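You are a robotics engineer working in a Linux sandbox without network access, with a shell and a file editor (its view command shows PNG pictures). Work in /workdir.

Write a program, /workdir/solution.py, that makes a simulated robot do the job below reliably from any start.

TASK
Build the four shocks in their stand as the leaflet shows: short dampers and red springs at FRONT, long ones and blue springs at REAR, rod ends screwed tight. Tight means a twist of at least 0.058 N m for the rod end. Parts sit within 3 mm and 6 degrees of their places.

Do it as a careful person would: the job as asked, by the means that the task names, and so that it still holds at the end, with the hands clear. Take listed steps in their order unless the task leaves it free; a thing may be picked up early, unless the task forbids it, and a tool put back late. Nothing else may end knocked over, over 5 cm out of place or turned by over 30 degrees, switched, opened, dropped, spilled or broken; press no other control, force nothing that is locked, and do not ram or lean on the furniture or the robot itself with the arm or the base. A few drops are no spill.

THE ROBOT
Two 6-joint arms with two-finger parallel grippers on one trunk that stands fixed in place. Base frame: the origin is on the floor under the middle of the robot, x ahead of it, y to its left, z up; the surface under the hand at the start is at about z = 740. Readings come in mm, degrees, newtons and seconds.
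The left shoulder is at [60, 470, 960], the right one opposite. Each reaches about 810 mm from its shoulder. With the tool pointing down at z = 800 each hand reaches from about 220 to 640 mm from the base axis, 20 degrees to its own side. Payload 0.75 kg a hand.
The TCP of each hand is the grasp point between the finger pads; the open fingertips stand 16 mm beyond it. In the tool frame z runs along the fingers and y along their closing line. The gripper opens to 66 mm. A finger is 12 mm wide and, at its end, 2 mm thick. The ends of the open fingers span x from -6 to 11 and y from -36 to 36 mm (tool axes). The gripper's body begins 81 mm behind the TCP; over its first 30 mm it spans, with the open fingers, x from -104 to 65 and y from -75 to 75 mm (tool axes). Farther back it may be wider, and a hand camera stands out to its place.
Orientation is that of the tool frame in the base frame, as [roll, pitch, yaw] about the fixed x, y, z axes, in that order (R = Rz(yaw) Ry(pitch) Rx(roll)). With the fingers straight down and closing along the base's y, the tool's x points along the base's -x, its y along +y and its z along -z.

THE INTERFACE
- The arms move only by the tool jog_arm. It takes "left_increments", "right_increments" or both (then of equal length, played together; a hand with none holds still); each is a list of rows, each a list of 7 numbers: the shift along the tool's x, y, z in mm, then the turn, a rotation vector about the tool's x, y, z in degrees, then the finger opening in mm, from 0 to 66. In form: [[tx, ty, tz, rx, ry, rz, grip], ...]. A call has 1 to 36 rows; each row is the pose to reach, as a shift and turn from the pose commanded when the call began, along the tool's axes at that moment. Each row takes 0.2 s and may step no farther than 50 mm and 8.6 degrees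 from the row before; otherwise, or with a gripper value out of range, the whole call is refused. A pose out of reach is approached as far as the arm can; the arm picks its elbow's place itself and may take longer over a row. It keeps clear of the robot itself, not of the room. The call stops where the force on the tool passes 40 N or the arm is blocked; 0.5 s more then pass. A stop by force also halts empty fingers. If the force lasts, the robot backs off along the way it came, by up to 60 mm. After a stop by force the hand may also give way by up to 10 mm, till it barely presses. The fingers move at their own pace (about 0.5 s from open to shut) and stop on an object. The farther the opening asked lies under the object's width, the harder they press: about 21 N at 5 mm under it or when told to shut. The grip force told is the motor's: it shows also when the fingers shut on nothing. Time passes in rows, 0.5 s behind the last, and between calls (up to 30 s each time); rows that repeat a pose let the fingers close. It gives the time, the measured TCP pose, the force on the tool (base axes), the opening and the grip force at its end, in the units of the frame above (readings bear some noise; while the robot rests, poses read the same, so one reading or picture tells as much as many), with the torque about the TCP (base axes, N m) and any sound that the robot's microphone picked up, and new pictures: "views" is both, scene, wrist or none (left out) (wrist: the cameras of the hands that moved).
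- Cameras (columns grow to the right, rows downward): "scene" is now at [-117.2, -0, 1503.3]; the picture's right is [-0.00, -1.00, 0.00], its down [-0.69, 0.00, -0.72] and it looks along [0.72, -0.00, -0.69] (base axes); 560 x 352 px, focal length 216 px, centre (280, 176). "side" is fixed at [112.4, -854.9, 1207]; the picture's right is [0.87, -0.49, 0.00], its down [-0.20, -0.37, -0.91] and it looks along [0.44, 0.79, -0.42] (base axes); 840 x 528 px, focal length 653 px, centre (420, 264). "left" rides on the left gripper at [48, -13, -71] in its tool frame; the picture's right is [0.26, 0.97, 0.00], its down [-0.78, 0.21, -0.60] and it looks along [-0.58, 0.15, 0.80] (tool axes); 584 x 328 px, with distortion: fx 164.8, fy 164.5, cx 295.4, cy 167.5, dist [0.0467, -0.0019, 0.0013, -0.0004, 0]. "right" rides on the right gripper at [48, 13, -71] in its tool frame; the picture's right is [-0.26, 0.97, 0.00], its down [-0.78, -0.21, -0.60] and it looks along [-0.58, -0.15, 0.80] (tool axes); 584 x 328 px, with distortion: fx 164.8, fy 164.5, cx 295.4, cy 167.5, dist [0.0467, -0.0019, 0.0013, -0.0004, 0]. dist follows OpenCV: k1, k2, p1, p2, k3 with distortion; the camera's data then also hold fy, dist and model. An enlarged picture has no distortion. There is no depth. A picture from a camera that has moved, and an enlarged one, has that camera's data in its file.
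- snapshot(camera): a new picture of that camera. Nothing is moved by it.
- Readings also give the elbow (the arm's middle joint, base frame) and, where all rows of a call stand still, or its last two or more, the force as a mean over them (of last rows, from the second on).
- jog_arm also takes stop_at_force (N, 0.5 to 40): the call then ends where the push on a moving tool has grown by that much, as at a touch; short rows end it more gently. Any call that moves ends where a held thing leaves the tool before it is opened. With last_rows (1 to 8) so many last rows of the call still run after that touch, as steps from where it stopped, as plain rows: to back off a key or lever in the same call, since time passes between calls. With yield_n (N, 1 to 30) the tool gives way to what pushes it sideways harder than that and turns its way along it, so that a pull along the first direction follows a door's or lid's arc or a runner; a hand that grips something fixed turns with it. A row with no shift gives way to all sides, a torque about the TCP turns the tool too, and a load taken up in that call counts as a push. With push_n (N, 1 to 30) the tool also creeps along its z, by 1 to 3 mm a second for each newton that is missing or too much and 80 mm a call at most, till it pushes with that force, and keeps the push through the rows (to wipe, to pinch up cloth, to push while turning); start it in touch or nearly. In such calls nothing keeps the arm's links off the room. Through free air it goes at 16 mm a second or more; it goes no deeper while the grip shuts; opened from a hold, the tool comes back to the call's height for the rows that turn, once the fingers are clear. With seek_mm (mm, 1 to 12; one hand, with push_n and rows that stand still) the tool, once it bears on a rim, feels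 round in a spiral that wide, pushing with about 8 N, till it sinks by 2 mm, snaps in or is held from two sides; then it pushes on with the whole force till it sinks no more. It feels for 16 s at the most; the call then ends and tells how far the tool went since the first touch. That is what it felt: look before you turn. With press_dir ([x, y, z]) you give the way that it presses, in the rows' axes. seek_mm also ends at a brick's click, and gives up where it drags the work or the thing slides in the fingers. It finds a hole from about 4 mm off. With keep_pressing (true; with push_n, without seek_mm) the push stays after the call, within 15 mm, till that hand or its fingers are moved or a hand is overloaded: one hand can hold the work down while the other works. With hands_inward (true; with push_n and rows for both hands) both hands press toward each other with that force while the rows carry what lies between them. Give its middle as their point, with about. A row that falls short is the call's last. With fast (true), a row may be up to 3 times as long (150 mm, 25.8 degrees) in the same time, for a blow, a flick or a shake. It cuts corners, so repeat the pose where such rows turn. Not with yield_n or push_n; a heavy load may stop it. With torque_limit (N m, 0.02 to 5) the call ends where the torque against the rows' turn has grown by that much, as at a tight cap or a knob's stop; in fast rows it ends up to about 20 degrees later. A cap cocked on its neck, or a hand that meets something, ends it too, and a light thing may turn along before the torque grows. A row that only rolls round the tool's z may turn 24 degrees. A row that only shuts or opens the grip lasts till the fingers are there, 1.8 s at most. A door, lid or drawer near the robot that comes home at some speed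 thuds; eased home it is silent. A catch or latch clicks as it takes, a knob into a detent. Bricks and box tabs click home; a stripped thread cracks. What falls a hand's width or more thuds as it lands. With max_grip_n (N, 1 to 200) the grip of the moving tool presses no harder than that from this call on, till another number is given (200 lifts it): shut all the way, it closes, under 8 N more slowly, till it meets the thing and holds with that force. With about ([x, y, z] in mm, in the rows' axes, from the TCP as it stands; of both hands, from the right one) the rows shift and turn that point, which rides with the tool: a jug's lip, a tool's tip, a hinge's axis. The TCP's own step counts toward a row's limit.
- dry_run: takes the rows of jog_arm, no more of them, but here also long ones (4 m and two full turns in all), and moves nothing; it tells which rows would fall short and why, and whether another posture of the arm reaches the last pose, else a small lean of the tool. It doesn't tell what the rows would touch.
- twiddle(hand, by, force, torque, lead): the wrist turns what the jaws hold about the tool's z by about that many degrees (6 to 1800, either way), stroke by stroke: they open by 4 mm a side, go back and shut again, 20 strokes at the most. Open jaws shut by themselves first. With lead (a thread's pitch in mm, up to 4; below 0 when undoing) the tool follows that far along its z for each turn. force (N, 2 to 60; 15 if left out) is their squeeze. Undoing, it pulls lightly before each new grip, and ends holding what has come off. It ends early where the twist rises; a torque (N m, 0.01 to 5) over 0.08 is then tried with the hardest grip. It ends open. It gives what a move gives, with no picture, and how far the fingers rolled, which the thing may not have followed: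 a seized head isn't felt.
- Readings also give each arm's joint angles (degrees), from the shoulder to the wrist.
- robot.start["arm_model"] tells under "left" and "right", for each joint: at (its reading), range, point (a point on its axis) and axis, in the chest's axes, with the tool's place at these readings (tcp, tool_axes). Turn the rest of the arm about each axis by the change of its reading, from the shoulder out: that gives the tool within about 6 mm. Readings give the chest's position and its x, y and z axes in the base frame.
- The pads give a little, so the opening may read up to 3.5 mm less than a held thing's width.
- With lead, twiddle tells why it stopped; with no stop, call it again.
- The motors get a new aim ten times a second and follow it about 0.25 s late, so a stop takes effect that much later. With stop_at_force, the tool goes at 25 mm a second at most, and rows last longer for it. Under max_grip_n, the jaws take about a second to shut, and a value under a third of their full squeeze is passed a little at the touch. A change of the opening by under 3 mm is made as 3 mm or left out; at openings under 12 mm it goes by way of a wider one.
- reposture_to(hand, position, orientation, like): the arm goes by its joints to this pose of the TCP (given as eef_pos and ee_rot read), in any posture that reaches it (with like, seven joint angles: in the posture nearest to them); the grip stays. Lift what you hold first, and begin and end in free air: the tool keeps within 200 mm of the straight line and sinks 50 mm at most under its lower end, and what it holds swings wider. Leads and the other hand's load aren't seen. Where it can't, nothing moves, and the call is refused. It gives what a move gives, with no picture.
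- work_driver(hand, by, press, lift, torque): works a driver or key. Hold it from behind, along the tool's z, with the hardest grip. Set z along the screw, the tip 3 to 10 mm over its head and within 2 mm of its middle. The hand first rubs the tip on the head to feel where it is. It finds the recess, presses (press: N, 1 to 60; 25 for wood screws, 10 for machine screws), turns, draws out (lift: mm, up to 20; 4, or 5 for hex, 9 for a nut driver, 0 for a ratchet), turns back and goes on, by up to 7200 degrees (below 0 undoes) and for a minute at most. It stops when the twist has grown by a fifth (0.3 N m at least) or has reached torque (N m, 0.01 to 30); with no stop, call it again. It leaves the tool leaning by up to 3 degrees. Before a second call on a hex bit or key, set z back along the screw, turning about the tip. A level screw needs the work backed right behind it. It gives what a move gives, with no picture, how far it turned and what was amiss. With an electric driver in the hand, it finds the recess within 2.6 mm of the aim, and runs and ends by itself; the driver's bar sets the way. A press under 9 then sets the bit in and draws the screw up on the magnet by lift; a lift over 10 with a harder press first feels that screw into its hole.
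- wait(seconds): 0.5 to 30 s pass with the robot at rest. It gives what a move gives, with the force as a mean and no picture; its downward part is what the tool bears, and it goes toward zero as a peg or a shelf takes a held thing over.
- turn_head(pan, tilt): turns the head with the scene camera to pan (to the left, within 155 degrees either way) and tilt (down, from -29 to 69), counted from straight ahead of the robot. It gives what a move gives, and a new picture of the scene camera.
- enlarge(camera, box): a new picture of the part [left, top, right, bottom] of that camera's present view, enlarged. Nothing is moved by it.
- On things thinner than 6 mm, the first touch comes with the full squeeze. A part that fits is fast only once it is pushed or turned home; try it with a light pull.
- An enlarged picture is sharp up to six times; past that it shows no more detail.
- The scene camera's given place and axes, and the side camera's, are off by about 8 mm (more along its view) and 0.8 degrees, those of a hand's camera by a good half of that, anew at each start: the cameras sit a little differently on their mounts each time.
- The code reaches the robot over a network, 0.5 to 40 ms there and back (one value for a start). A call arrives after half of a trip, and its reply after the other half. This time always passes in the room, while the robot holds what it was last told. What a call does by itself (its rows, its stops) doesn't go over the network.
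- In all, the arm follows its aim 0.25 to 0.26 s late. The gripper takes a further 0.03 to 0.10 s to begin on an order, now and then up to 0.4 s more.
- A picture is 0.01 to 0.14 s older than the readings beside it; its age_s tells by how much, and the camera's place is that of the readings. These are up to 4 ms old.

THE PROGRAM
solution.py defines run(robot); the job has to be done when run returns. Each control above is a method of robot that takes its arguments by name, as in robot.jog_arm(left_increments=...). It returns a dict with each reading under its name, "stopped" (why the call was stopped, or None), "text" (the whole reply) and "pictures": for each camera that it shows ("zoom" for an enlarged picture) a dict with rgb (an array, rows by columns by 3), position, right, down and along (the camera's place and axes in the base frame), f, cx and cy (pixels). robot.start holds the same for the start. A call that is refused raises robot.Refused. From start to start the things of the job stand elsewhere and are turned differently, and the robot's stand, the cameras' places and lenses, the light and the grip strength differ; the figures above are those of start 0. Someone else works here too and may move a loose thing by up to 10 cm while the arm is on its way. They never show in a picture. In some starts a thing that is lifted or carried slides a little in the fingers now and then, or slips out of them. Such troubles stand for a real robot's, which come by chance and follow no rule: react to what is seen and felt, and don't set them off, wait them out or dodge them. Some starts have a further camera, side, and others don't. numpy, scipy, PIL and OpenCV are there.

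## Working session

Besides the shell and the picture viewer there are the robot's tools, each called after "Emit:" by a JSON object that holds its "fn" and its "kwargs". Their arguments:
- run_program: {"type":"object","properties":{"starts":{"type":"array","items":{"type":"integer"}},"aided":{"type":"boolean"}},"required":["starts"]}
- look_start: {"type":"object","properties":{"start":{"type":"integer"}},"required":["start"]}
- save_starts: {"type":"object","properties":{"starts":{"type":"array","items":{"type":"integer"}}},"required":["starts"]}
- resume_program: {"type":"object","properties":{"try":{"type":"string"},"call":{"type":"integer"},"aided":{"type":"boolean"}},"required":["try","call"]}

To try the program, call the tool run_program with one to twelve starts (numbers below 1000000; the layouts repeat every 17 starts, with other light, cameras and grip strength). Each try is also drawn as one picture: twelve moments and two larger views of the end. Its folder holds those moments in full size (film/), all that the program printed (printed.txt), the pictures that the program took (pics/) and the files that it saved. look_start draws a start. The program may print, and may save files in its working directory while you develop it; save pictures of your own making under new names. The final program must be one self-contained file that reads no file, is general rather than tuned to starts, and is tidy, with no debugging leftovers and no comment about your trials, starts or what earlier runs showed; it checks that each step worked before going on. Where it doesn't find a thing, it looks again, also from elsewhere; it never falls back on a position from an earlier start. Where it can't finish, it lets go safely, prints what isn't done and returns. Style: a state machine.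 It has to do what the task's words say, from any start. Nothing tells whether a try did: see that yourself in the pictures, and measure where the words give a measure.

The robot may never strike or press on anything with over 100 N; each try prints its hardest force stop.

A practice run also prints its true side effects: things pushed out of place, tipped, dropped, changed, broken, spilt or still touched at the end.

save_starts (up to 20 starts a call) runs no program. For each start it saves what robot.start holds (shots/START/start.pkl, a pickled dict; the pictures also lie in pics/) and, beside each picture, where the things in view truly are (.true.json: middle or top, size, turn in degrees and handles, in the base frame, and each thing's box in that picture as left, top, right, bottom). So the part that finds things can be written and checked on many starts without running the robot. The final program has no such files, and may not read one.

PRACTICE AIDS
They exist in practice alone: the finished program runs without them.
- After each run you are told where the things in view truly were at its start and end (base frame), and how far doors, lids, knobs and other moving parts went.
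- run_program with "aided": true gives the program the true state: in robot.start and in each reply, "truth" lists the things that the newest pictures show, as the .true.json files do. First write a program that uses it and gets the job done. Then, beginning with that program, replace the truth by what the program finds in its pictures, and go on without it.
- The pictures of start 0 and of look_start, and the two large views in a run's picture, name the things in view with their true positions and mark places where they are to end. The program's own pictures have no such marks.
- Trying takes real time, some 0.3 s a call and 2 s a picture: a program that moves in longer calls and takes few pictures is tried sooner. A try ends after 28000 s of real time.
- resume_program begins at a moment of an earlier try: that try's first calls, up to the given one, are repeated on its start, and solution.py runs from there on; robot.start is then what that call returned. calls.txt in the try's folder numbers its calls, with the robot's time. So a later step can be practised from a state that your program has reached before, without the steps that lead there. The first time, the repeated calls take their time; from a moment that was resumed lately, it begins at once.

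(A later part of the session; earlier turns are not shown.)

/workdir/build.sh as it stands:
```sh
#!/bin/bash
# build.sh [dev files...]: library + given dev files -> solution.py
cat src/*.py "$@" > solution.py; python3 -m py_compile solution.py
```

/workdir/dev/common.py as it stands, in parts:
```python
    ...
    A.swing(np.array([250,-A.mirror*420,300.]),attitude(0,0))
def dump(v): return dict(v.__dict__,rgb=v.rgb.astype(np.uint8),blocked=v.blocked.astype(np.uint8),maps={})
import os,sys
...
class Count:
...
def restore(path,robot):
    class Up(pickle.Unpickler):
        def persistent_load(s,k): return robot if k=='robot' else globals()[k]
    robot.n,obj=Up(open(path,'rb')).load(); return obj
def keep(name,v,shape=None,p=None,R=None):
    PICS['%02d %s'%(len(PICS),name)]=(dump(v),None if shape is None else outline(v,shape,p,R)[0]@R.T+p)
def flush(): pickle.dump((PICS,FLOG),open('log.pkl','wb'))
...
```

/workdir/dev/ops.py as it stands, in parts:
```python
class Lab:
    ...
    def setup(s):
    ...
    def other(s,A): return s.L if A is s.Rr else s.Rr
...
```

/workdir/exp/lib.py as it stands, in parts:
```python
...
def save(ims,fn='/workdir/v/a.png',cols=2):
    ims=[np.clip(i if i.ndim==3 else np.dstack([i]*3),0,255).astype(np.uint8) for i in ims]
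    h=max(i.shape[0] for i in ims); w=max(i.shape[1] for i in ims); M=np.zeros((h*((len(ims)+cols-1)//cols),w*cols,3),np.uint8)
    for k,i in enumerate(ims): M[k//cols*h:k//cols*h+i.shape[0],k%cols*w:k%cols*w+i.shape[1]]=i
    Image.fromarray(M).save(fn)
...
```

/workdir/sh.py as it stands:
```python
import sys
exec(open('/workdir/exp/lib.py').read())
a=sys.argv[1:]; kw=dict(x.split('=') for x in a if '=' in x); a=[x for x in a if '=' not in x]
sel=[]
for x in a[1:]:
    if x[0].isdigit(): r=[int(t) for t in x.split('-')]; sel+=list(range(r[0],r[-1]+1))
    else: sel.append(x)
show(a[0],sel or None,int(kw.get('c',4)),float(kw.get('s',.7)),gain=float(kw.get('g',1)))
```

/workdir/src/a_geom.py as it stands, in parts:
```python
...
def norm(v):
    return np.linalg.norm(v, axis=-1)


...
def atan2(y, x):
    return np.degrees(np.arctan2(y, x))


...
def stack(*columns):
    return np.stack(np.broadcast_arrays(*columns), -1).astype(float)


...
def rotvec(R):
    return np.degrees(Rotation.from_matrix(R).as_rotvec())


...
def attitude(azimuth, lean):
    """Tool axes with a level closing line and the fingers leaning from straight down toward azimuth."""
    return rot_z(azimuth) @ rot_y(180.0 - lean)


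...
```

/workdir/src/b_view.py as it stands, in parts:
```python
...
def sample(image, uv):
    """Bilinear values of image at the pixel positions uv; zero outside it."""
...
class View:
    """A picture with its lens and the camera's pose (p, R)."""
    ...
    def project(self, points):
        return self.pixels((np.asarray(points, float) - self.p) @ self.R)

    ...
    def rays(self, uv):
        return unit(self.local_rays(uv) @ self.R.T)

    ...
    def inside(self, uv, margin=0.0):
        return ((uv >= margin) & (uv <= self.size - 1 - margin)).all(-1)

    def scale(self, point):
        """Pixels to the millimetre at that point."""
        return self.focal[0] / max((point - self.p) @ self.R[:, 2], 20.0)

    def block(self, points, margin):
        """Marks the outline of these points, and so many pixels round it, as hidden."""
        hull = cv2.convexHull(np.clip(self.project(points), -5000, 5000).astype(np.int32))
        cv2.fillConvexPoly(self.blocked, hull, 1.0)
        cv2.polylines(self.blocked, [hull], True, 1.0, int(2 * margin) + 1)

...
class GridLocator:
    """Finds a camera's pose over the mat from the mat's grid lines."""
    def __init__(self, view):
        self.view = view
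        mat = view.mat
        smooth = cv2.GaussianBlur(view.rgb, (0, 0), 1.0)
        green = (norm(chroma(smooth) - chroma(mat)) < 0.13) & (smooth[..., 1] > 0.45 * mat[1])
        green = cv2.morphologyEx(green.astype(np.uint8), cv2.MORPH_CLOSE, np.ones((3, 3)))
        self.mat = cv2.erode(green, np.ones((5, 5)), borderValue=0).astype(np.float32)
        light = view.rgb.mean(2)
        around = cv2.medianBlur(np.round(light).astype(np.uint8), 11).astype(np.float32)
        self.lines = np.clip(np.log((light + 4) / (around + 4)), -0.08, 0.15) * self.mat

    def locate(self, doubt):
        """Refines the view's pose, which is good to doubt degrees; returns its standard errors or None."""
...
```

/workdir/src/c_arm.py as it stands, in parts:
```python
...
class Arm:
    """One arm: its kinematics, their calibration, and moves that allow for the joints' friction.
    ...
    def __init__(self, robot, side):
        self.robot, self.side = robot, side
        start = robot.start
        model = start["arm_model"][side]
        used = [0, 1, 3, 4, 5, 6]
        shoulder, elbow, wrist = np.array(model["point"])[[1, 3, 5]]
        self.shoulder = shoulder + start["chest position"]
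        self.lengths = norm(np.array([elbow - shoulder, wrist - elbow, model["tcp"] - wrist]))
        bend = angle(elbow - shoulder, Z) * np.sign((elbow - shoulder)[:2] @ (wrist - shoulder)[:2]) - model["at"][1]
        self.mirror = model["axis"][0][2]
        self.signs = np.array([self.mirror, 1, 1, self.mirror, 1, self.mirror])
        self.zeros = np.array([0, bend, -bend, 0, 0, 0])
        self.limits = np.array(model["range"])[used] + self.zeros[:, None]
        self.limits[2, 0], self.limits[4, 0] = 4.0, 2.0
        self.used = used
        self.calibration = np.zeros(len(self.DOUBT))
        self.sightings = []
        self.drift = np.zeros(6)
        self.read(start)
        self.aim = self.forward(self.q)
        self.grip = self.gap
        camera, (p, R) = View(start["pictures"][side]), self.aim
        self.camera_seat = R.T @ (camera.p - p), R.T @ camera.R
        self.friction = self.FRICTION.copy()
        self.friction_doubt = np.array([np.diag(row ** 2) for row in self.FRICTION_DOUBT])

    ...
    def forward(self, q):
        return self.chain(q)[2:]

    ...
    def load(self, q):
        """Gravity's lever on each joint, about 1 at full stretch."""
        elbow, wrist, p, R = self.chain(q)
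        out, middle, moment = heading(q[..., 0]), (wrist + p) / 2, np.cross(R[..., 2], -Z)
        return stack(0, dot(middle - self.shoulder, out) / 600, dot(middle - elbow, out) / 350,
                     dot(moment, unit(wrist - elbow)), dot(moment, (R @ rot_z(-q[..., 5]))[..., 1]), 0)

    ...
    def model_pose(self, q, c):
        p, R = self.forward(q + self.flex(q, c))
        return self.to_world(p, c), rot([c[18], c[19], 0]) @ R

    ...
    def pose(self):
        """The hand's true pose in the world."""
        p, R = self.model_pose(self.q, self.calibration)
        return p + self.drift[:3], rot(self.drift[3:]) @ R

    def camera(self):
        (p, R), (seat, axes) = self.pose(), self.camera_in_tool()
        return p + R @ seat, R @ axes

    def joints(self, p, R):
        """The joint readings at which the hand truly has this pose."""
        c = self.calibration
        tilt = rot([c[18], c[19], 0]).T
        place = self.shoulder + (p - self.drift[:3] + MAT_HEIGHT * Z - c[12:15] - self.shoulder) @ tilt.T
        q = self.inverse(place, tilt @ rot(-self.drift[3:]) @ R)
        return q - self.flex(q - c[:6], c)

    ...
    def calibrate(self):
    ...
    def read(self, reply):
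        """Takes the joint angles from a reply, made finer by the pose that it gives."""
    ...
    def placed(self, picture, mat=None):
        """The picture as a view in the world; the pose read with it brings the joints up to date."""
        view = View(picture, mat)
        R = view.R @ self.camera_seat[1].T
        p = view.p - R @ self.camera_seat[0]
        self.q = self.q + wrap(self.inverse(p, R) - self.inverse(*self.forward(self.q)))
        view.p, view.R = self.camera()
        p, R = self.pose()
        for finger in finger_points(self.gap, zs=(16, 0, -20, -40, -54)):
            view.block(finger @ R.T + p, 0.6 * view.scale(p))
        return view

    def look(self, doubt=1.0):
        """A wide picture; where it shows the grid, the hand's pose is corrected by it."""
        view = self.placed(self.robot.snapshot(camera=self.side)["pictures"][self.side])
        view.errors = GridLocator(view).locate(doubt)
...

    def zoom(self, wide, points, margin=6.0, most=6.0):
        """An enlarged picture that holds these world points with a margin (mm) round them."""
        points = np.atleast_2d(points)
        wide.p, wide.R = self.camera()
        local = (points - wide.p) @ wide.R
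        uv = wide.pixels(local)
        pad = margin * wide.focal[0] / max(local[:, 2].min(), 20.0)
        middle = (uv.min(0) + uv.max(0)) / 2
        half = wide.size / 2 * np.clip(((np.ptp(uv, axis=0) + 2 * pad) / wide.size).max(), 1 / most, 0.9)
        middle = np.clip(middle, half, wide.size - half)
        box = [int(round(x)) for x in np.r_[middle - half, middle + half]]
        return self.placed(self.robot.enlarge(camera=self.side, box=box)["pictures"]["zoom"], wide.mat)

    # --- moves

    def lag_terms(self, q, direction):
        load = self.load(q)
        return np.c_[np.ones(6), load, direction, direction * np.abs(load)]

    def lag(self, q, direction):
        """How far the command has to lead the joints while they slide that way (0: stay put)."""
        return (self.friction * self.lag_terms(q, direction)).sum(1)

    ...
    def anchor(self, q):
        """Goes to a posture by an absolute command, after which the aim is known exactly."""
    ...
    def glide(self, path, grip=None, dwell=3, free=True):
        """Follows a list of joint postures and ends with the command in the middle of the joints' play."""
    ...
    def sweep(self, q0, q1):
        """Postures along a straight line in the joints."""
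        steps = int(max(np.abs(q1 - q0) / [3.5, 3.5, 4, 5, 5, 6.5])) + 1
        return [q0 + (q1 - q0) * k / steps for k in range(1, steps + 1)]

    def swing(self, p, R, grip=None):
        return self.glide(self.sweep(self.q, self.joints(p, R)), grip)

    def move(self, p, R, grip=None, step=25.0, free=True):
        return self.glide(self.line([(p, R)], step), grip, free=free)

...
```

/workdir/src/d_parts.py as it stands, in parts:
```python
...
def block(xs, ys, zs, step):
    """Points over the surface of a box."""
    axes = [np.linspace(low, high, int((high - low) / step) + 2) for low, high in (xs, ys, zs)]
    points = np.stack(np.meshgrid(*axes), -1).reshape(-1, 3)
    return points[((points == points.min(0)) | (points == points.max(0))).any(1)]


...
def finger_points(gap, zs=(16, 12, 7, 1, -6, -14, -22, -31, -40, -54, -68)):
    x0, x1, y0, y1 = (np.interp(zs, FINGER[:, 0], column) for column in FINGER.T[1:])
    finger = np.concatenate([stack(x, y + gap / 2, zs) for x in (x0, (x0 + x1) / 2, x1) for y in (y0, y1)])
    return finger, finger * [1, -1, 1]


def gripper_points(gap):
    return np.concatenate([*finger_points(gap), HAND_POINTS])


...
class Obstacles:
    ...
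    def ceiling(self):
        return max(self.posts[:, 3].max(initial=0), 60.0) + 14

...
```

Emit:
{"fn": "resume_program", "kwargs": {"try": "026_start0", "call": 354, "aided": true}}

```text
start 0: the program ran to its end; ended at 706 s after 87 calls; force stops 0; side effects: none; picture: runs/029_start0/film.png
truly, at the start (base frame, mm): short damper middle [596.0, 191.0, 801.0], turned -100.0 degrees; red spring middle [484.0, 225.0, 769.0], turned -122.0 degrees; spring cup middle [481.0, -481.0, 747.0], turned -16.0 degrees; short damper middle [597.0, 287.0, 801.0], turned -93.0 degrees; red spring middle [359.0, 242.0, 769.0], turned -51.0 degrees; spring cup middle [553.0, -74.0, 747.0], turned 103.0 degrees; long damper middle [596.0, 239.0, 809.0], turned -86.0 degrees; blue spring middle [400.0, 164.0, 777.0], turned 67.0 degrees; spring cup middle [305.0, -265.0, 747.0], turned -77.0 degrees; long damper middle [595.0, 143.0, 809.0], turned -79.0 degrees; blue spring middle [509.0, 155.0, 777.0], turned 105.0 degrees; spring cup middle [447.0, -57.0, 747.0], turned -5.0 degrees; rod end middle [545.0, -289.0, 766.0], turned -97.0 degrees; rod end middle [549.0, -331.0, 766.0], turned -87.0 degrees; rod end middle [553.0, -372.0, 766.0], turned -77.0 degrees; rod end middle [579.0, -476.0, 745.0], turned -148.0 degrees
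truly, at the end (base frame, mm): short damper middle [596.0, 191.0, 801.0], turned -100.0 degrees; red spring middle [505.0, -22.0, 814.0], turned 178.0 degrees; spring cup middle [481.0, -481.0, 747.0], turned -16.0 degrees; short damper middle [505.0, -22.0, 805.0], turned -90.0 degrees; red spring middle [359.0, 242.0, 769.0], turned -51.0 degrees; spring cup middle [553.0, -74.0, 747.0], turned 103.0 degrees; long damper middle [596.0, 239.0, 809.0], turned -86.0 degrees; blue spring middle [400.0, 164.0, 777.0], turned 67.0 degrees; spring cup middle [305.0, -265.0, 747.0], turned -77.0 degrees; long damper middle [595.0, 143.0, 809.0], turned -79.0 degrees; blue spring middle [509.0, 155.0, 777.0], turned 105.0 degrees; spring cup middle [505.0, -23.0, 846.0], turned 60.0 degrees; rod end middle [505.0, -22.0, 865.0], turned -103.0 degrees; rod end middle [548.0, -332.0, 766.0], turned -86.0 degrees; rod end middle [552.0, -374.0, 766.0], turned -76.0 degrees; rod end middle [579.0, -476.0, 745.0], turned -148.0 degrees
0.04 13.0 11.6 14.6 -4.8 -0.05 False [-0.67  0.19 -3.51] [167.0, -96.0, 46.0, -76.0] [169.0, -94.0, 49.0, -73.0] [[505.0, -22.0, 846.0]]
[-0.96 -0.86  7.39]
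0.05 8.6 11.4 8.8 93.1 -0.10 True [-0.83  0.32 -0.23] [167.0, -96.0, 47.0, -77.0] [170.0, -94.0, 49.0, -75.0] [[505.0, -22.0, 846.0]]
[-0.63  0.81 14.7 ]
0.06 10.4 10.8 10.7 82.2 0.01 True [-1.39 -1.7  -3.03] [168.0, -95.0, 47.0, -78.0] [173.0, -91.0, 52.0, -73.0] [[505.0, -22.0, 846.0]]
[-2.83 -2.73  3.38]
0.07 7.5 15.3 7.8 94.3 0.01 True [-2.19 -0.25  1.71] [167.0, -96.0, 47.0, -82.0] [172.0, -91.0, 51.0, -77.0] [[505.0, -22.0, 846.0]]
[-0.21  1.65 18.87]
0.08 7.8 14.2 8.1 88.5 -0.03 True [-1.53  0.7   2.28] [167.0, -96.0, 46.0, -87.0] [173.0, -90.0, 52.0, -76.0] [[505.0, -20.0, 846.0]]
[-2.22  0.6  12.67]
0.1 7.3 15.6 10.9 -4.3 -0.06 False [ 0.61 -0.4  -2.31] [172.0, -91.0, 52.0, -87.0] [176.0, -92.0, 56.0, -82.0] [[505.0, -21.0, 846.0]]
[-0.04 -0.79 10.62]
0.12 8.3 11.6 14.3 -4.9 0.03 False [-0.2   0.33 -2.39] [173.0, -94.0, 53.0, -108.0] [173.0, -94.0, 53.0, -108.0] [[505.0, -22.0, 846.0]]
[-1.49 -2.84  6.96]
0.15 8.1 13.4 8.8 59.2 -0.19 True [-1.95  1.07  0.66] [170.0, -96.0, 50.0, -111.0] [178.0, -90.0, 60.0, -103.0] [[505.0, -23.0, 846.0]]
[-4.81 -0.81  3.1 ]
```

```bash
cd /workdir
python3 - <<'EOF'
exec(open('/workdir/exp/lib.py').read())
for n in range(17):
    T=json.load(open('shots/%d/pics/000_scene.true.json'%n))['things']
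    print(n,'|',' '.join('%s(%d,%d,%d y%d t%d)'%(t['name'][0] if t['name']=='rod end' else 'c',*t['centre'][:2],t['centre'][2]-740,t['yaw'],t['tilt']) for t in T if t['tilt']>3), '| pegs',[(int(t['centre'][0]),int(t['centre'][1]),int(t['yaw'])) for t in T if t['name']=='rod end' and t['tilt']<=3][:2], set(t['name'] for t in T)-{'rod end','spring cup','red spring','blue spring','short damper','long damper'} or '')
EOF
cat > dev/t13.py <<'EOF'
def run(robot):
    robot=Count(robot); s=restore('/workdir/runs/012_start0/ck_cal.pkl',robot); s.setup()
    try:
        for x,y,z,az,ln,g in [(230,300,400,0,12,0),(260,260,340,10,12,66)]:
            for A in (s.Rr,s.L): t=time.time(); A.swing(np.array([x,-A.mirror*y,z*1.]),attitude(A.mirror*az,ln),g); print('swing',time.time()-t,A.q)
            for A in (s.Rr,s.L): t=time.time(); w=A.look(); print('look',time.time()-t,w.errors); keep('w',w); t=time.time(); z_=A.zoom(w,[500,0,0]); print('zoom',time.time()-t)
    finally: flush()
EOF
./build.sh dev/common.py dev/ops.py dev/t13.py
```

```text
0 | r(579,-476,5 y-148 t95) | pegs [(545, -289, -97), (549, -331, -87)] 
1 | r(512,-223,19 y-139 t96) r(516,-313,5 y177 t95) | pegs [(522, -143, -97), (526, -185, -87)] 
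2 | r(632,-136,19 y-139 t98) r(619,-311,7 y170 t85) | pegs [(627, -195, -96), (624, -237, -86)] 
3 | r(597,-200,19 y76 t96) r(631,-299,19 y-52 t95) r(625,-433,5 y135 t95) | pegs [(573, -176, -80)] 
4 | r(577,-62,5 y161 t95) r(576,-85,5 y-108 t95) | pegs [(509, -242, -52), (530, -278, -42)] 
5 |  | pegs [(586, -134, -98), (589, -176, -88)] 
6 | r(575,-165,5 y-156 t95) r(712,-203,19 y-8 t95) r(574,-355,5 y47 t95) | pegs [(692, -248, -120)] 
7 | r(642,-85,7 y-51 t85) r(578,-235,19 y104 t100) r(542,-266,19 y-98 t95) | pegs [(526, -295, -99)] 
8 | r(608,-350,5 y-116 t95) | pegs [(567, -134, -140), (542, -167, -130)] 
9 | r(576,-97,5 y-165 t95) r(604,-301,19 y-152 t95) | pegs [(643, -217, -111), (629, -257, -101)] 
10 | r(460,-203,19 y90 t95) r(580,-326,5 y44 t95) | pegs [(458, -152, -91), (474, -235, -71)] 
11 | r(561,-217,5 y158 t95) | pegs [(459, -273, -81), (467, -314, -71)] 
12 | r(586,-163,5 y-162 t95) r(575,-294,19 y-6 t95) r(562,-367,5 y19 t95) | pegs [(593, -242, -94)] 
13 | r(472,-347,7 y51 t85) | pegs [(527, -253, -110), (521, -295, -100)] 
14 | r(536,-237,19 y-170 t95) r(591,-396,5 y81 t95) | pegs [(535, -191, -118), (512, -272, -98)] 
15 | r(570,-168,5 y71 t95) | pegs [(588, -321, -94), (587, -363, -84)] 
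16 | r(588,-82,5 y66 t95) r(602,-371,19 y120 t99) | pegs [(570, -293, -81), (578, -334, -71)] 
```

Emit:
{"fn": "resume_program", "kwargs": {"try": "012_start0", "call": 46}}

```text
start 0: the program ran to its end; ended at 113 s after 12 calls; force stops 0; side effects: none; picture: runs/030_start0/film.png
truly, at the start (base frame, mm): short damper middle [596.0, 191.0, 801.0], turned -100.0 degrees; red spring middle [484.0, 225.0, 769.0], turned -122.0 degrees; spring cup middle [481.0, -481.0, 747.0], turned -16.0 degrees; short damper middle [597.0, 287.0, 801.0], turned -93.0 degrees; red spring middle [359.0, 242.0, 769.0], turned -51.0 degrees; spring cup middle [553.0, -74.0, 747.0], turned 103.0 degrees; long damper middle [596.0, 239.0, 809.0], turned -86.0 degrees; blue spring middle [400.0, 164.0, 777.0], turned 67.0 degrees; spring cup middle [305.0, -265.0, 747.0], turned -77.0 degrees; long damper middle [595.0, 143.0, 809.0], turned -79.0 degrees; blue spring middle [509.0, 155.0, 777.0], turned 105.0 degrees; spring cup middle [447.0, -57.0, 747.0], turned -5.0 degrees; rod end middle [545.0, -289.0, 766.0], turned -97.0 degrees; rod end middle [549.0, -331.0, 766.0], turned -87.0 degrees; rod end middle [553.0, -372.0, 766.0], turned -77.0 degrees; rod end middle [579.0, -476.0, 745.0], turned -148.0 degrees
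truly, at the end (base frame, mm): short damper middle [596.0, 191.0, 801.0], turned -100.0 degrees; red spring middle [484.0, 225.0, 769.0], turned -122.0 degrees; spring cup middle [481.0, -481.0, 747.0], turned -16.0 degrees; short damper middle [597.0, 287.0, 801.0], turned -93.0 degrees; red spring middle [359.0, 242.0, 769.0], turned -51.0 degrees; spring cup middle [553.0, -74.0, 747.0], turned 103.0 degrees; long damper middle [596.0, 239.0, 809.0], turned -86.0 degrees; blue spring middle [400.0, 164.0, 777.0], turned 67.0 degrees; spring cup middle [305.0, -265.0, 747.0], turned -77.0 degrees; long damper middle [595.0, 143.0, 809.0], turned -79.0 degrees; blue spring middle [509.0, 155.0, 777.0], turned 105.0 degrees; spring cup middle [447.0, -57.0, 747.0], turned -5.0 degrees; rod end middle [545.0, -289.0, 766.0], turned -97.0 degrees; rod end middle [549.0, -331.0, 766.0], turned -87.0 degrees; rod end middle [553.0, -372.0, 766.0], turned -77.0 degrees; rod end middle [579.0, -476.0, 745.0], turned -148.0 degrees
swing 0.7281513214111328 [ 51.5  -15.01  89.69  -7.61  98.01  52.56]
swing 0.8295907974243164 [-52.83 -14.58  89.62  10.57  97.76 -47.35]
look 0.44318461418151855 None
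zoom 0.3091115951538086
look 0.33292651176452637 None
zoom 0.25919008255004883
swing 0.40595316886901855 [50.59 -7.98 95.69 -5.8  83.72 43.62]
swing 0.40703296661376953 [-51.57  -7.55  95.48   8.87  83.5  -38.25]
look 0.34026265144348145 [1.47 1.07 0.5  0.13 0.21 0.04]
zoom 0.23505711555480957
look 0.29729533195495605 [1.68 1.21 0.53 0.15 0.24 0.04]
zoom 0.2397007942199707
```

```bash
cd /workdir && python3 sh.py 030 c=2 s=1.1
```

```text
(no output)
```

View /workdir/v/a.png

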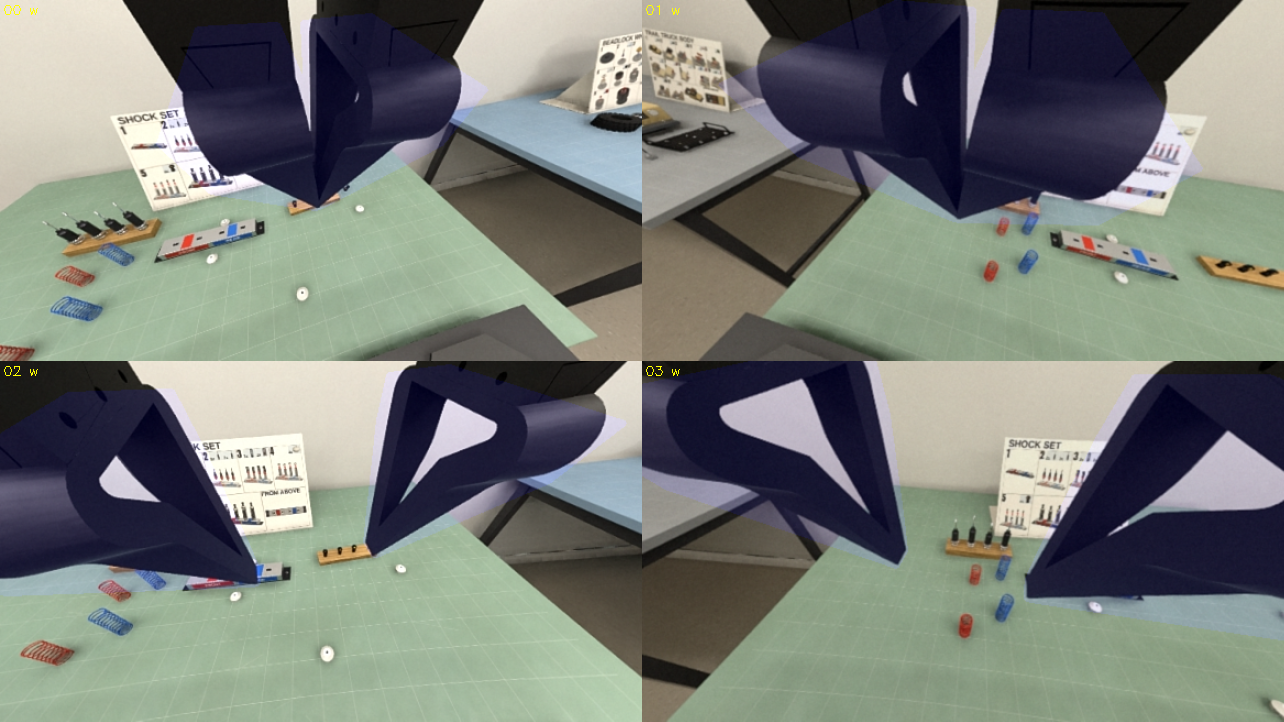

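```bash
cd /workdir && python3 - <<'EOF'
s=open('src/c_arm.py').read()
s=s.replace('''    # --- moves
''','''    def panorama(self, power=4.2):
        """The half of the wide view that the shut fingers leave free, stitched from enlarged pictures."""
        wide = self.placed(self.robot.snapshot(camera=self.side)["pictures"][self.side])
        focal, half = power * wide.focal[0], wide.size / (2 * power)
        size = (focal * np.array([3.0, 1.1])).astype(int)
        lens = np.array([[focal, 0, 1.5 * focal], [0, focal, focal], [0, 0, 1]])
        rgb, best = np.zeros((size[1], size[0], 3), np.uint8), np.zeros(size[::-1], np.uint8)
        inland = np.minimum.outer(*(np.minimum(np.arange(n), np.arange(n)[::-1]) for n in wide.size[::-1])).astype(np.uint8)
        for v in np.linspace(half[1], wide.centre[1] - 0.5 * half[1], 3):
            for u in wide.centre[0] + 1.66 * half[0] * np.arange(-2, 3):
                box = [int(round(x)) for x in np.r_[[u, v] - half, [u, v] + half]]
                picture = self.robot.enlarge(camera=self.side, box=box)["pictures"]["zoom"]
                tile = self.placed(picture, wide.mat)
                (fx, fy), (cx, cy) = tile.focal, tile.centre
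                warp = lens @ self.camera()[1].T @ tile.R @ np.linalg.inv([[fx, 0, cx], [0, fy, cy], [0, 0, 1]])
                depth = cv2.warpPerspective(inland, warp, size)
                rgb[depth > best] = cv2.warpPerspective(picture["rgb"], warp, size)[depth > best]
                best = np.maximum(best, depth)
        p, R = self.camera()
        view = View(dict(rgb=rgb, f=focal, cx=lens[0, 2] + 0.5, cy=lens[1, 2] + 0.5, position=p,
                         right=R[:, 0], down=R[:, 1], along=R[:, 2]), wide.mat)
        view.blocked[best < 2] = 1
        self.hide_fingers(view)
        view.errors = GridLocator(view).locate(1.0)
        return view

    # --- moves
''')
s=s.replace('''        view.p, view.R = self.camera()
        p, R = self.pose()
        for finger in finger_points(self.gap, zs=(16, 0, -20, -40, -54)):
            view.block(finger @ R.T + p, 0.6 * view.scale(p))
        return view
''','''        view.p, view.R = self.camera()
        self.hide_fingers(view)
        return view

    def hide_fingers(self, view):
        p, R = self.pose()
        for finger in finger_points(self.gap, zs=(16, 0, -20, -40, -54)):
            view.block(finger @ R.T + p, 0.6 * view.scale(p))
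''')
s=s.replace('''    def swing(self, p, R, grip=None):
        return self.glide(self.sweep(self.q, self.joints(p, R)), grip)
''','''    def lowest(self, q):
        """The height of the lowest point of the hand and of what it holds."""
        p, R = self.model_pose(q, self.calibration)
        points = gripper_points(self.gap) if self.held is None else np.concatenate([gripper_points(self.gap), self.held.in_hand()])
        return p[2] + (points @ R[2]).min()

    def rise(self, ceiling):
        """Goes straight up till the hand and what it holds are above that height."""
        p, R = self.pose()
        missing = ceiling - self.lowest(self.q)
        if missing > 4:
            self.move(p + missing * Z, R)

    def swing(self, p, R, ceiling, grip=None):
        """Goes to a pose by the joints, with the shoulder raised wherever the way would dip under the ceiling."""
        path = self.sweep(self.q, self.joints(p, R))
        for k, q in enumerate(path[:-1]):
            floor = ceiling + min(20, 7 * (k + 1), 7 * (len(path) - 1 - k))
            for _ in range(3):
                q[1] -= atan2(max(floor - self.lowest(q), 0), max(norm((self.forward(q)[0] - self.shoulder)[:2]), 250))
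        self.glide(path, grip)
''')
s=s.replace('''        self.sightings = []
''','''        self.sightings = []
        self.held = None
''')
open('src/c_arm.py','w').write(s)
EOF
cat > dev/t14.py <<'EOF'
def run(robot):
    arms=[Arm(robot,'right'),Arm(robot,'left')]; out={}
    for A in arms: A.anchor(A.joints(np.array([300,-A.mirror*330,280.]),attitude(0,0)))
    for A in arms:
        m=A.mirror; t=time.process_time(); A.calibration[12:15]=arms[0].calibration[12:15]; miss=[]
        for k,(x,y,z,az,ln) in enumerate([(330,330,190,20,0),(330,330,170,-60,0),(330,330,170,100,0),(300,80,170,55,0),(400,50,180,50,35),(380,150,170,85,30),(400,300,170,-15,30),(430,420,170,10,25),(400,420,170,10,-20),(520,100,180,40,20)]):
            A.swing(np.array([x,-m*y,z*1.]),attitude(m*az,ln),145)
            v=A.look(9.0 if len(A.sightings)<1 else 4.5 if len(A.sightings)<3 else 3.0)
            if v.errors is None: miss.append(k); continue
            A.sightings.append((A.q,v.p,v.R,v.errors)); r=A.calibrate()
        A.swing(np.array([230,-m*280,430.]),attitude(m*8,20),145,0)
        print(A.side,miss,'%.1f'%r.max(),A.calibration[[0,12,13,14]],end=' ')
    for A in arms:
        t=time.time(); v=A.panorama(); p,R=A.camera(); out[A.side]=dump(v); out[A.side+'w']=dump(A.placed(robot.snapshot(camera=A.side)['pictures'][A.side]))
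        print('%.0fs'%(time.time()-t),v.errors is not None and (v.p-p,rotvec(v.R@R.T)),end=' ')
    out['cal']=[A.calibration for A in arms]
    pickle.dump(out,open('pano.pkl','wb'))
EOF
./build.sh dev/common.py dev/t14.py
```

```text
(no output)
```

Emit:
{"fn": "run_program", "kwargs": {"starts": [3]}}

```text
start 3: the program crashed; ended at 100 s after 48 calls; force stops 0; side effects: none; picture: runs/031_start3/film.png
truly, at the start (base frame, mm): short damper middle [605.0, 248.0, 801.0], turned -100.0 degrees; red spring middle [645.0, 128.0, 769.0], turned -111.0 degrees; spring cup middle [712.0, -239.0, 747.0], turned 115.0 degrees; short damper middle [606.0, 344.0, 801.0], turned -93.0 degrees; red spring middle [503.0, 310.0, 769.0], turned 16.0 degrees; spring cup middle [496.0, 50.0, 747.0], turned 97.0 degrees; long damper middle [605.0, 296.0, 809.0], turned -86.0 degrees; blue spring middle [425.0, 101.0, 777.0], turned 51.0 degrees; spring cup middle [389.0, -129.0, 747.0], turned 166.0 degrees; long damper middle [604.0, 200.0, 809.0], turned -79.0 degrees; blue spring middle [468.0, 249.0, 777.0], turned 110.0 degrees; spring cup middle [518.0, -366.0, 747.0], turned 93.0 degrees; rod end middle [573.0, -176.0, 766.0], turned -80.0 degrees; rod end middle [597.0, -200.0, 759.0], turned 76.0 degrees; rod end middle [631.0, -299.0, 759.0], turned -52.0 degrees; rod end middle [625.0, -433.0, 745.0], turned 135.0 degrees
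truly, at the end (base frame, mm): short damper middle [605.0, 248.0, 801.0], turned -100.0 degrees; red spring middle [645.0, 128.0, 769.0], turned -111.0 degrees; spring cup middle [712.0, -239.0, 747.0], turned 115.0 degrees; short damper middle [606.0, 344.0, 801.0], turned -93.0 degrees; red spring middle [503.0, 310.0, 769.0], turned 16.0 degrees; spring cup middle [496.0, 50.0, 747.0], turned 97.0 degrees; long damper middle [605.0, 296.0, 809.0], turned -86.0 degrees; blue spring middle [425.0, 101.0, 777.0], turned 51.0 degrees; spring cup middle [389.0, -129.0, 747.0], turned 166.0 degrees; long damper middle [604.0, 200.0, 809.0], turned -79.0 degrees; blue spring middle [468.0, 249.0, 777.0], turned 110.0 degrees; spring cup middle [518.0, -366.0, 747.0], turned 93.0 degrees; rod end middle [573.0, -176.0, 766.0], turned -80.0 degrees; rod end middle [597.0, -200.0, 759.0], turned 76.0 degrees; rod end middle [631.0, -299.0, 759.0], turned -52.0 degrees; rod end middle [625.0, -433.0, 745.0], turned 135.0 degrees
right [] 2.0 [-0.12  4.73  0.27  1.13] left [] 2.1 [-0.79 -2.77 -1.    1.54] Traceback (most recent call last):
  File "<frozen runpy>", line 203, in _run_module_as_main
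  File "<frozen runpy>", line 88, in _run_code
  File "solution.py", line 1095, in run
    t=time.time(); v=A.panorama(); p,R=A.camera(); out[A.side]=dump(v); out[A.side+'w']=dump(A.placed(robot.snapshot(camera=A.side)['pictures'][A.side]))
                     ~~~~~~~~~~^^
  File "solution.py", line 513, in panorama
    picture = self.robot.enlarge(camera=self.side, box=box)["pictures"]["zoom"]
              ~~~~~~~~~~~~~~~~~~^^^^^^^^^^^^^^^^^^^^^^^^^^^
           ~~~~~~~~~~~~^^
Refused: -5 is not a number from 0 to 584
```

```bash
cd /workdir && python3 - <<'EOF'
exec(open('/workdir/exp/lib.py').read())
o=pickle.load(open(glob.glob('runs/031*/pano.pkl')[0],'rb'))
save([cv2.resize((o[k]['rgb']+o[k]['blocked'][...,None]*np.array([0,0,40.]))[::-1,::-1],None,fx=.7,fy=.7,interpolation=cv2.INTER_AREA) for k in('left','right')],cols=1)
EOF
```

```text
Traceback (most recent call last):
  File "<stdin>", line 2, in <module>
IndexError: list index out of range
```

View /workdir/v/a.png

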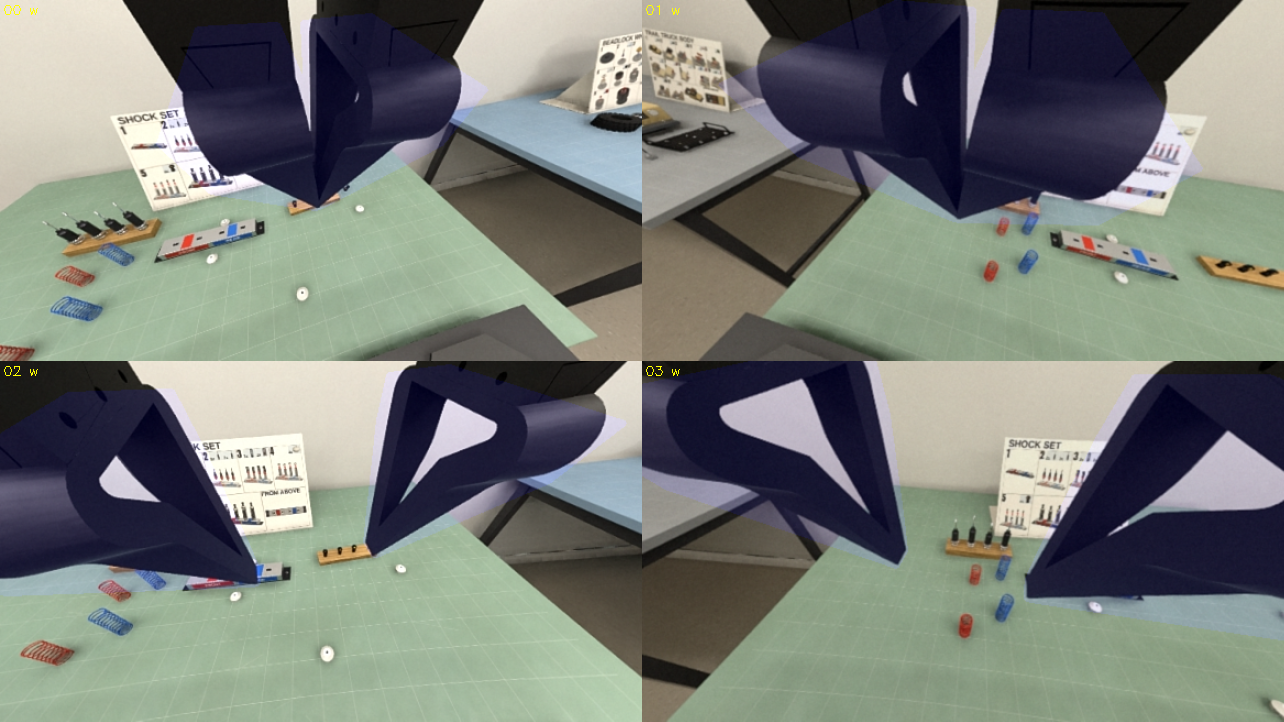

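```bash
cd /workdir && python3 - <<'EOF'
s=open('src/c_arm.py').read()
s=s.replace("for u in wide.centre[0] + 1.66 * half[0] * np.arange(-2, 3):","for u in np.linspace(1.25 * half[0], wide.size[0] - 1.25 * half[0], 5):")
open('src/c_arm.py','w').write(s)
EOF
./build.sh dev/common.py dev/t14.py
```

```text
(no output)
```

Emit:
{"fn": "run_program", "kwargs": {"starts": [3]}}

```text
start 3: the program ran to its end; ended at 101 s after 80 calls; force stops 0; side effects: none; picture: runs/032_start3/film.png
truly, at the start (base frame, mm): short damper middle [605.0, 248.0, 801.0], turned -100.0 degrees; red spring middle [645.0, 128.0, 769.0], turned -111.0 degrees; spring cup middle [712.0, -239.0, 747.0], turned 115.0 degrees; short damper middle [606.0, 344.0, 801.0], turned -93.0 degrees; red spring middle [503.0, 310.0, 769.0], turned 16.0 degrees; spring cup middle [496.0, 50.0, 747.0], turned 97.0 degrees; long damper middle [605.0, 296.0, 809.0], turned -86.0 degrees; blue spring middle [425.0, 101.0, 777.0], turned 51.0 degrees; spring cup middle [389.0, -129.0, 747.0], turned 166.0 degrees; long damper middle [604.0, 200.0, 809.0], turned -79.0 degrees; blue spring middle [468.0, 249.0, 777.0], turned 110.0 degrees; spring cup middle [518.0, -366.0, 747.0], turned 93.0 degrees; rod end middle [573.0, -176.0, 766.0], turned -80.0 degrees; rod end middle [597.0, -200.0, 759.0], turned 76.0 degrees; rod end middle [631.0, -299.0, 759.0], turned -52.0 degrees; rod end middle [625.0, -433.0, 745.0], turned 135.0 degrees
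truly, at the end (base frame, mm): short damper middle [605.0, 248.0, 801.0], turned -100.0 degrees; red spring middle [645.0, 128.0, 769.0], turned -111.0 degrees; spring cup middle [712.0, -239.0, 747.0], turned 115.0 degrees; short damper middle [606.0, 344.0, 801.0], turned -93.0 degrees; red spring middle [503.0, 310.0, 769.0], turned 16.0 degrees; spring cup middle [496.0, 50.0, 747.0], turned 97.0 degrees; long damper middle [605.0, 296.0, 809.0], turned -86.0 degrees; blue spring middle [425.0, 101.0, 777.0], turned 51.0 degrees; spring cup middle [389.0, -129.0, 747.0], turned 166.0 degrees; long damper middle [604.0, 200.0, 809.0], turned -79.0 degrees; blue spring middle [468.0, 249.0, 777.0], turned 110.0 degrees; spring cup middle [518.0, -366.0, 747.0], turned 93.0 degrees; rod end middle [573.0, -176.0, 766.0], turned -80.0 degrees; rod end middle [597.0, -200.0, 759.0], turned 76.0 degrees; rod end middle [631.0, -299.0, 759.0], turned -52.0 degrees; rod end middle [625.0, -433.0, 745.0], turned 135.0 degrees
right [] 1.4 [-0.1   4.82  0.22  1.07] left [] 1.4 [-0.73 -3.31 -1.18  1.06] 4s (array([-0.81,  0.02, -0.15]), array([ 0.02, -0.07, -0.07])) 4s (array([-0.66,  1.15, -0.28]), array([-0.16, -0.09, -0.03]))
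```

```bash
cd /workdir && python3 - <<'EOF'
exec(open('/workdir/exp/lib.py').read())
o=pickle.load(open(glob.glob('runs/032*/pano.pkl')[0],'rb'))
save([cv2.resize((o[k]['rgb']+o[k]['blocked'][...,None]*np.array([0,0,40.]))[::-1,::-1],None,fx=.7,fy=.7,interpolation=cv2.INTER_AREA) for k in('left','right')],cols=1)
EOF
```

```text
(no output)
```

View /workdir/v/a.png

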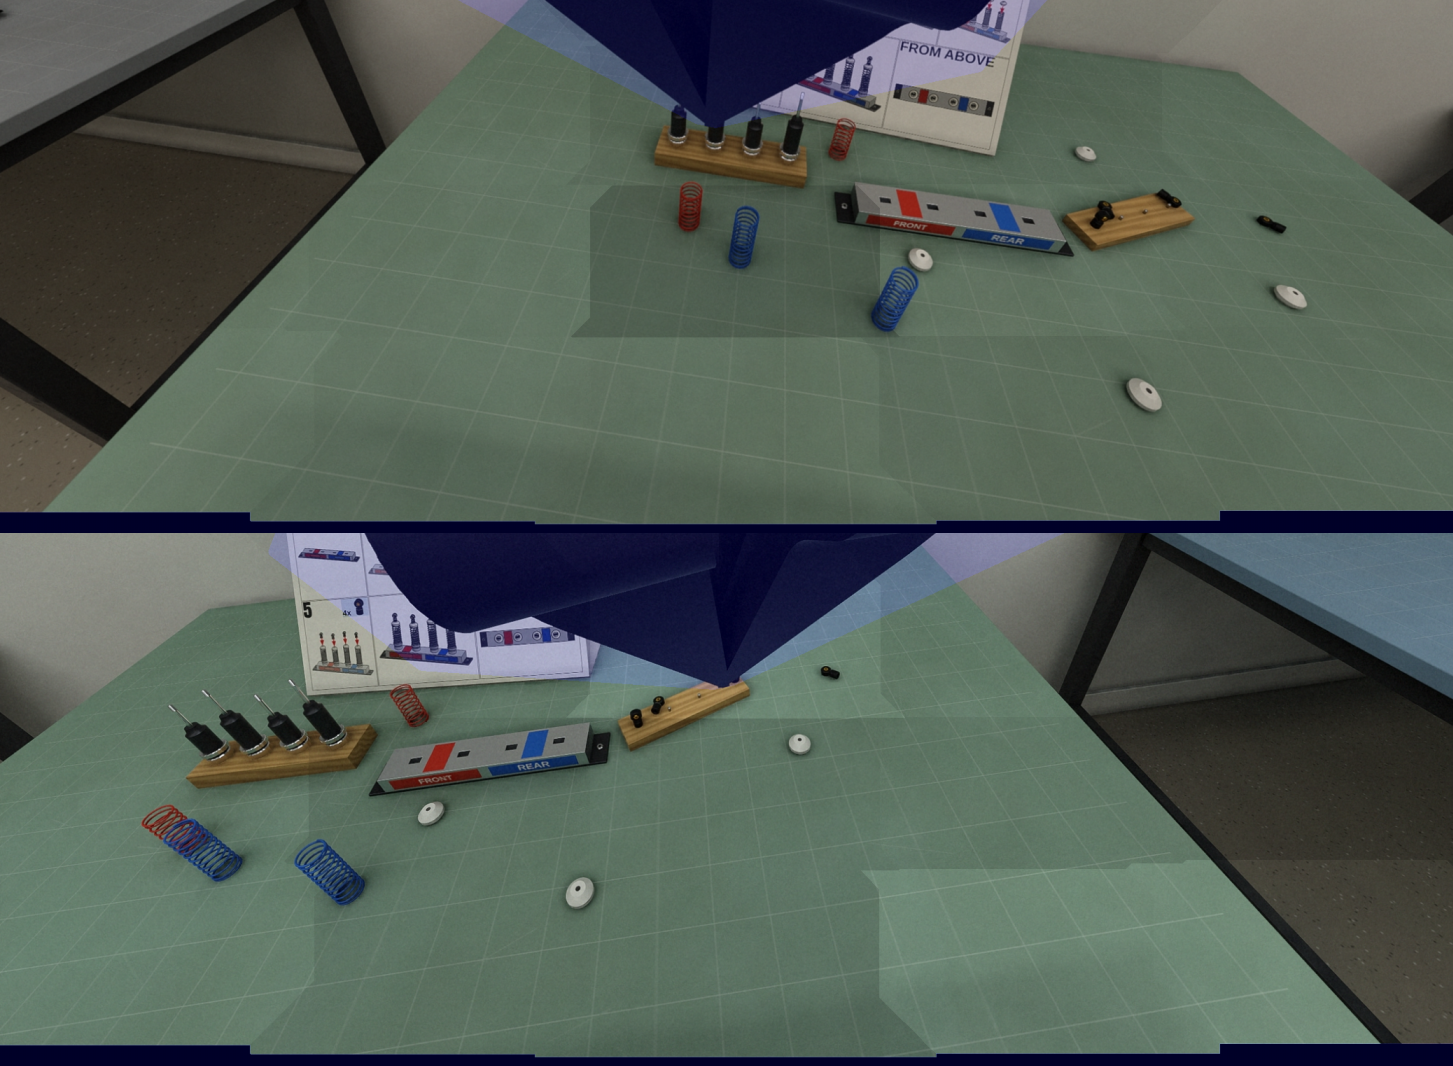

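```bash
cd /workdir && python3 - <<'EOF'
s=open('src/b_view.py').read()
s=s.replace('''    def block(self, points, margin):''','''    def lit_like(self, other):
        """Gives this picture the exposure of another one from the same place."""
        uv = np.stack(np.meshgrid(*(np.arange(4, n - 4, 7) for n in self.size)), -1)
        there = other.project(other.p + self.rays(uv))
        both = other.inside(there)
        self.rgb *= (sample(other.rgb, there)[both].mean(0) + 1) / (sample(self.rgb, uv)[both].mean(0) + 1)
        return self

    def block(self, points, margin):''')
open('src/b_view.py','w').write(s)
s=open('src/c_arm.py').read()
s=s.replace('''        return self.placed(self.robot.enlarge(camera=self.side, box=box)["pictures"]["zoom"], wide.mat)
''','''        return self.enlarged(wide, middle, half)
''').replace('''        middle = np.clip(middle, half, wide.size - half)
        box = [int(round(x)) for x in np.r_[middle - half, middle + half]]
''','').replace('''    def zoom(self, wide,''','''    def enlarged(self, wide, middle, half):
        middle = np.clip(middle, half, wide.size - half)
        box = [int(round(x)) for x in np.r_[middle - half, middle + half]]
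        return self.placed(self.robot.enlarge(camera=self.side, box=box)["pictures"]["zoom"], wide.mat).lit_like(wide)

    def zoom(self, wide,''').replace('''                box = [int(round(x)) for x in np.r_[[u, v] - half, [u, v] + half]]
                picture = self.robot.enlarge(camera=self.side, box=box)["pictures"]["zoom"]
                tile = self.placed(picture, wide.mat)
''','''                tile = self.enlarged(wide, np.array([u, v]), half)
''').replace('cv2.warpPerspective(picture["rgb"], warp','cv2.warpPerspective(tile.rgb, warp').replace("np.zeros((size[1], size[0], 3), np.uint8)","np.zeros((size[1], size[0], 3), np.float32)")
open('src/c_arm.py','w').write(s)
s=open('src/b_view.py').read()
s=s.replace("np.round(light).astype(np.uint8)","np.clip(np.round(light), 0, 255).astype(np.uint8)")
open('src/b_view.py','w').write(s)
s=open('dev/t14.py').read()
s=s.replace("A.swing(np.array([230,-m*280,430.]),attitude(m*8,20),145,0)","A.swing(np.array([190,-m*280,430.]),attitude(m*8,26),145,0)")
s=s[:s.index("    for A in arms:\n        t=time.time()")]+'''    for k,(x,y,z,az,ln) in enumerate([(190,280,430,8,26),(270,170,380,5,8),(400,430,370,45,25)]):
        for A in arms: A.swing(np.array([x,-A.mirror*y,z*1.]),attitude(A.mirror*az,ln),145,0)
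        for A in arms:
            v=A.panorama(); p,R=A.camera(); out[A.side,k]=dump(v); out[A.side,k,'w']=dump(A.placed(robot.snapshot(camera=A.side)['pictures'][A.side]))
            print('X' if v.errors is None else '%.1f'%norm(rotvec(v.R@R.T)),end=' ')
    out['cal']=[A.calibration for A in arms]
    pickle.dump(out,open('pano.pkl','wb'))
'''
s=s.replace("print(A.side,miss,'%.1f'%r.max(),A.calibration[[0,12,13,14]],end=' ')","print(miss,'%.1f'%r.max(),A.calibration[12:15].round(),end=' ')")
open('dev/t14.py','w').write(s)
s=open('dev/common.py').read()
s=s.replace("rgb=v.rgb.astype(np.uint8)","rgb=np.clip(v.rgb,0,255).astype(np.uint8)")
open('dev/common.py','w').write(s)
EOF
./build.sh dev/common.py dev/t14.py; df -h /workdir | tail -1; du -sh runs
```

```text
/dev/vda        252G  2.0G   80G   3% /
528M	runs
```

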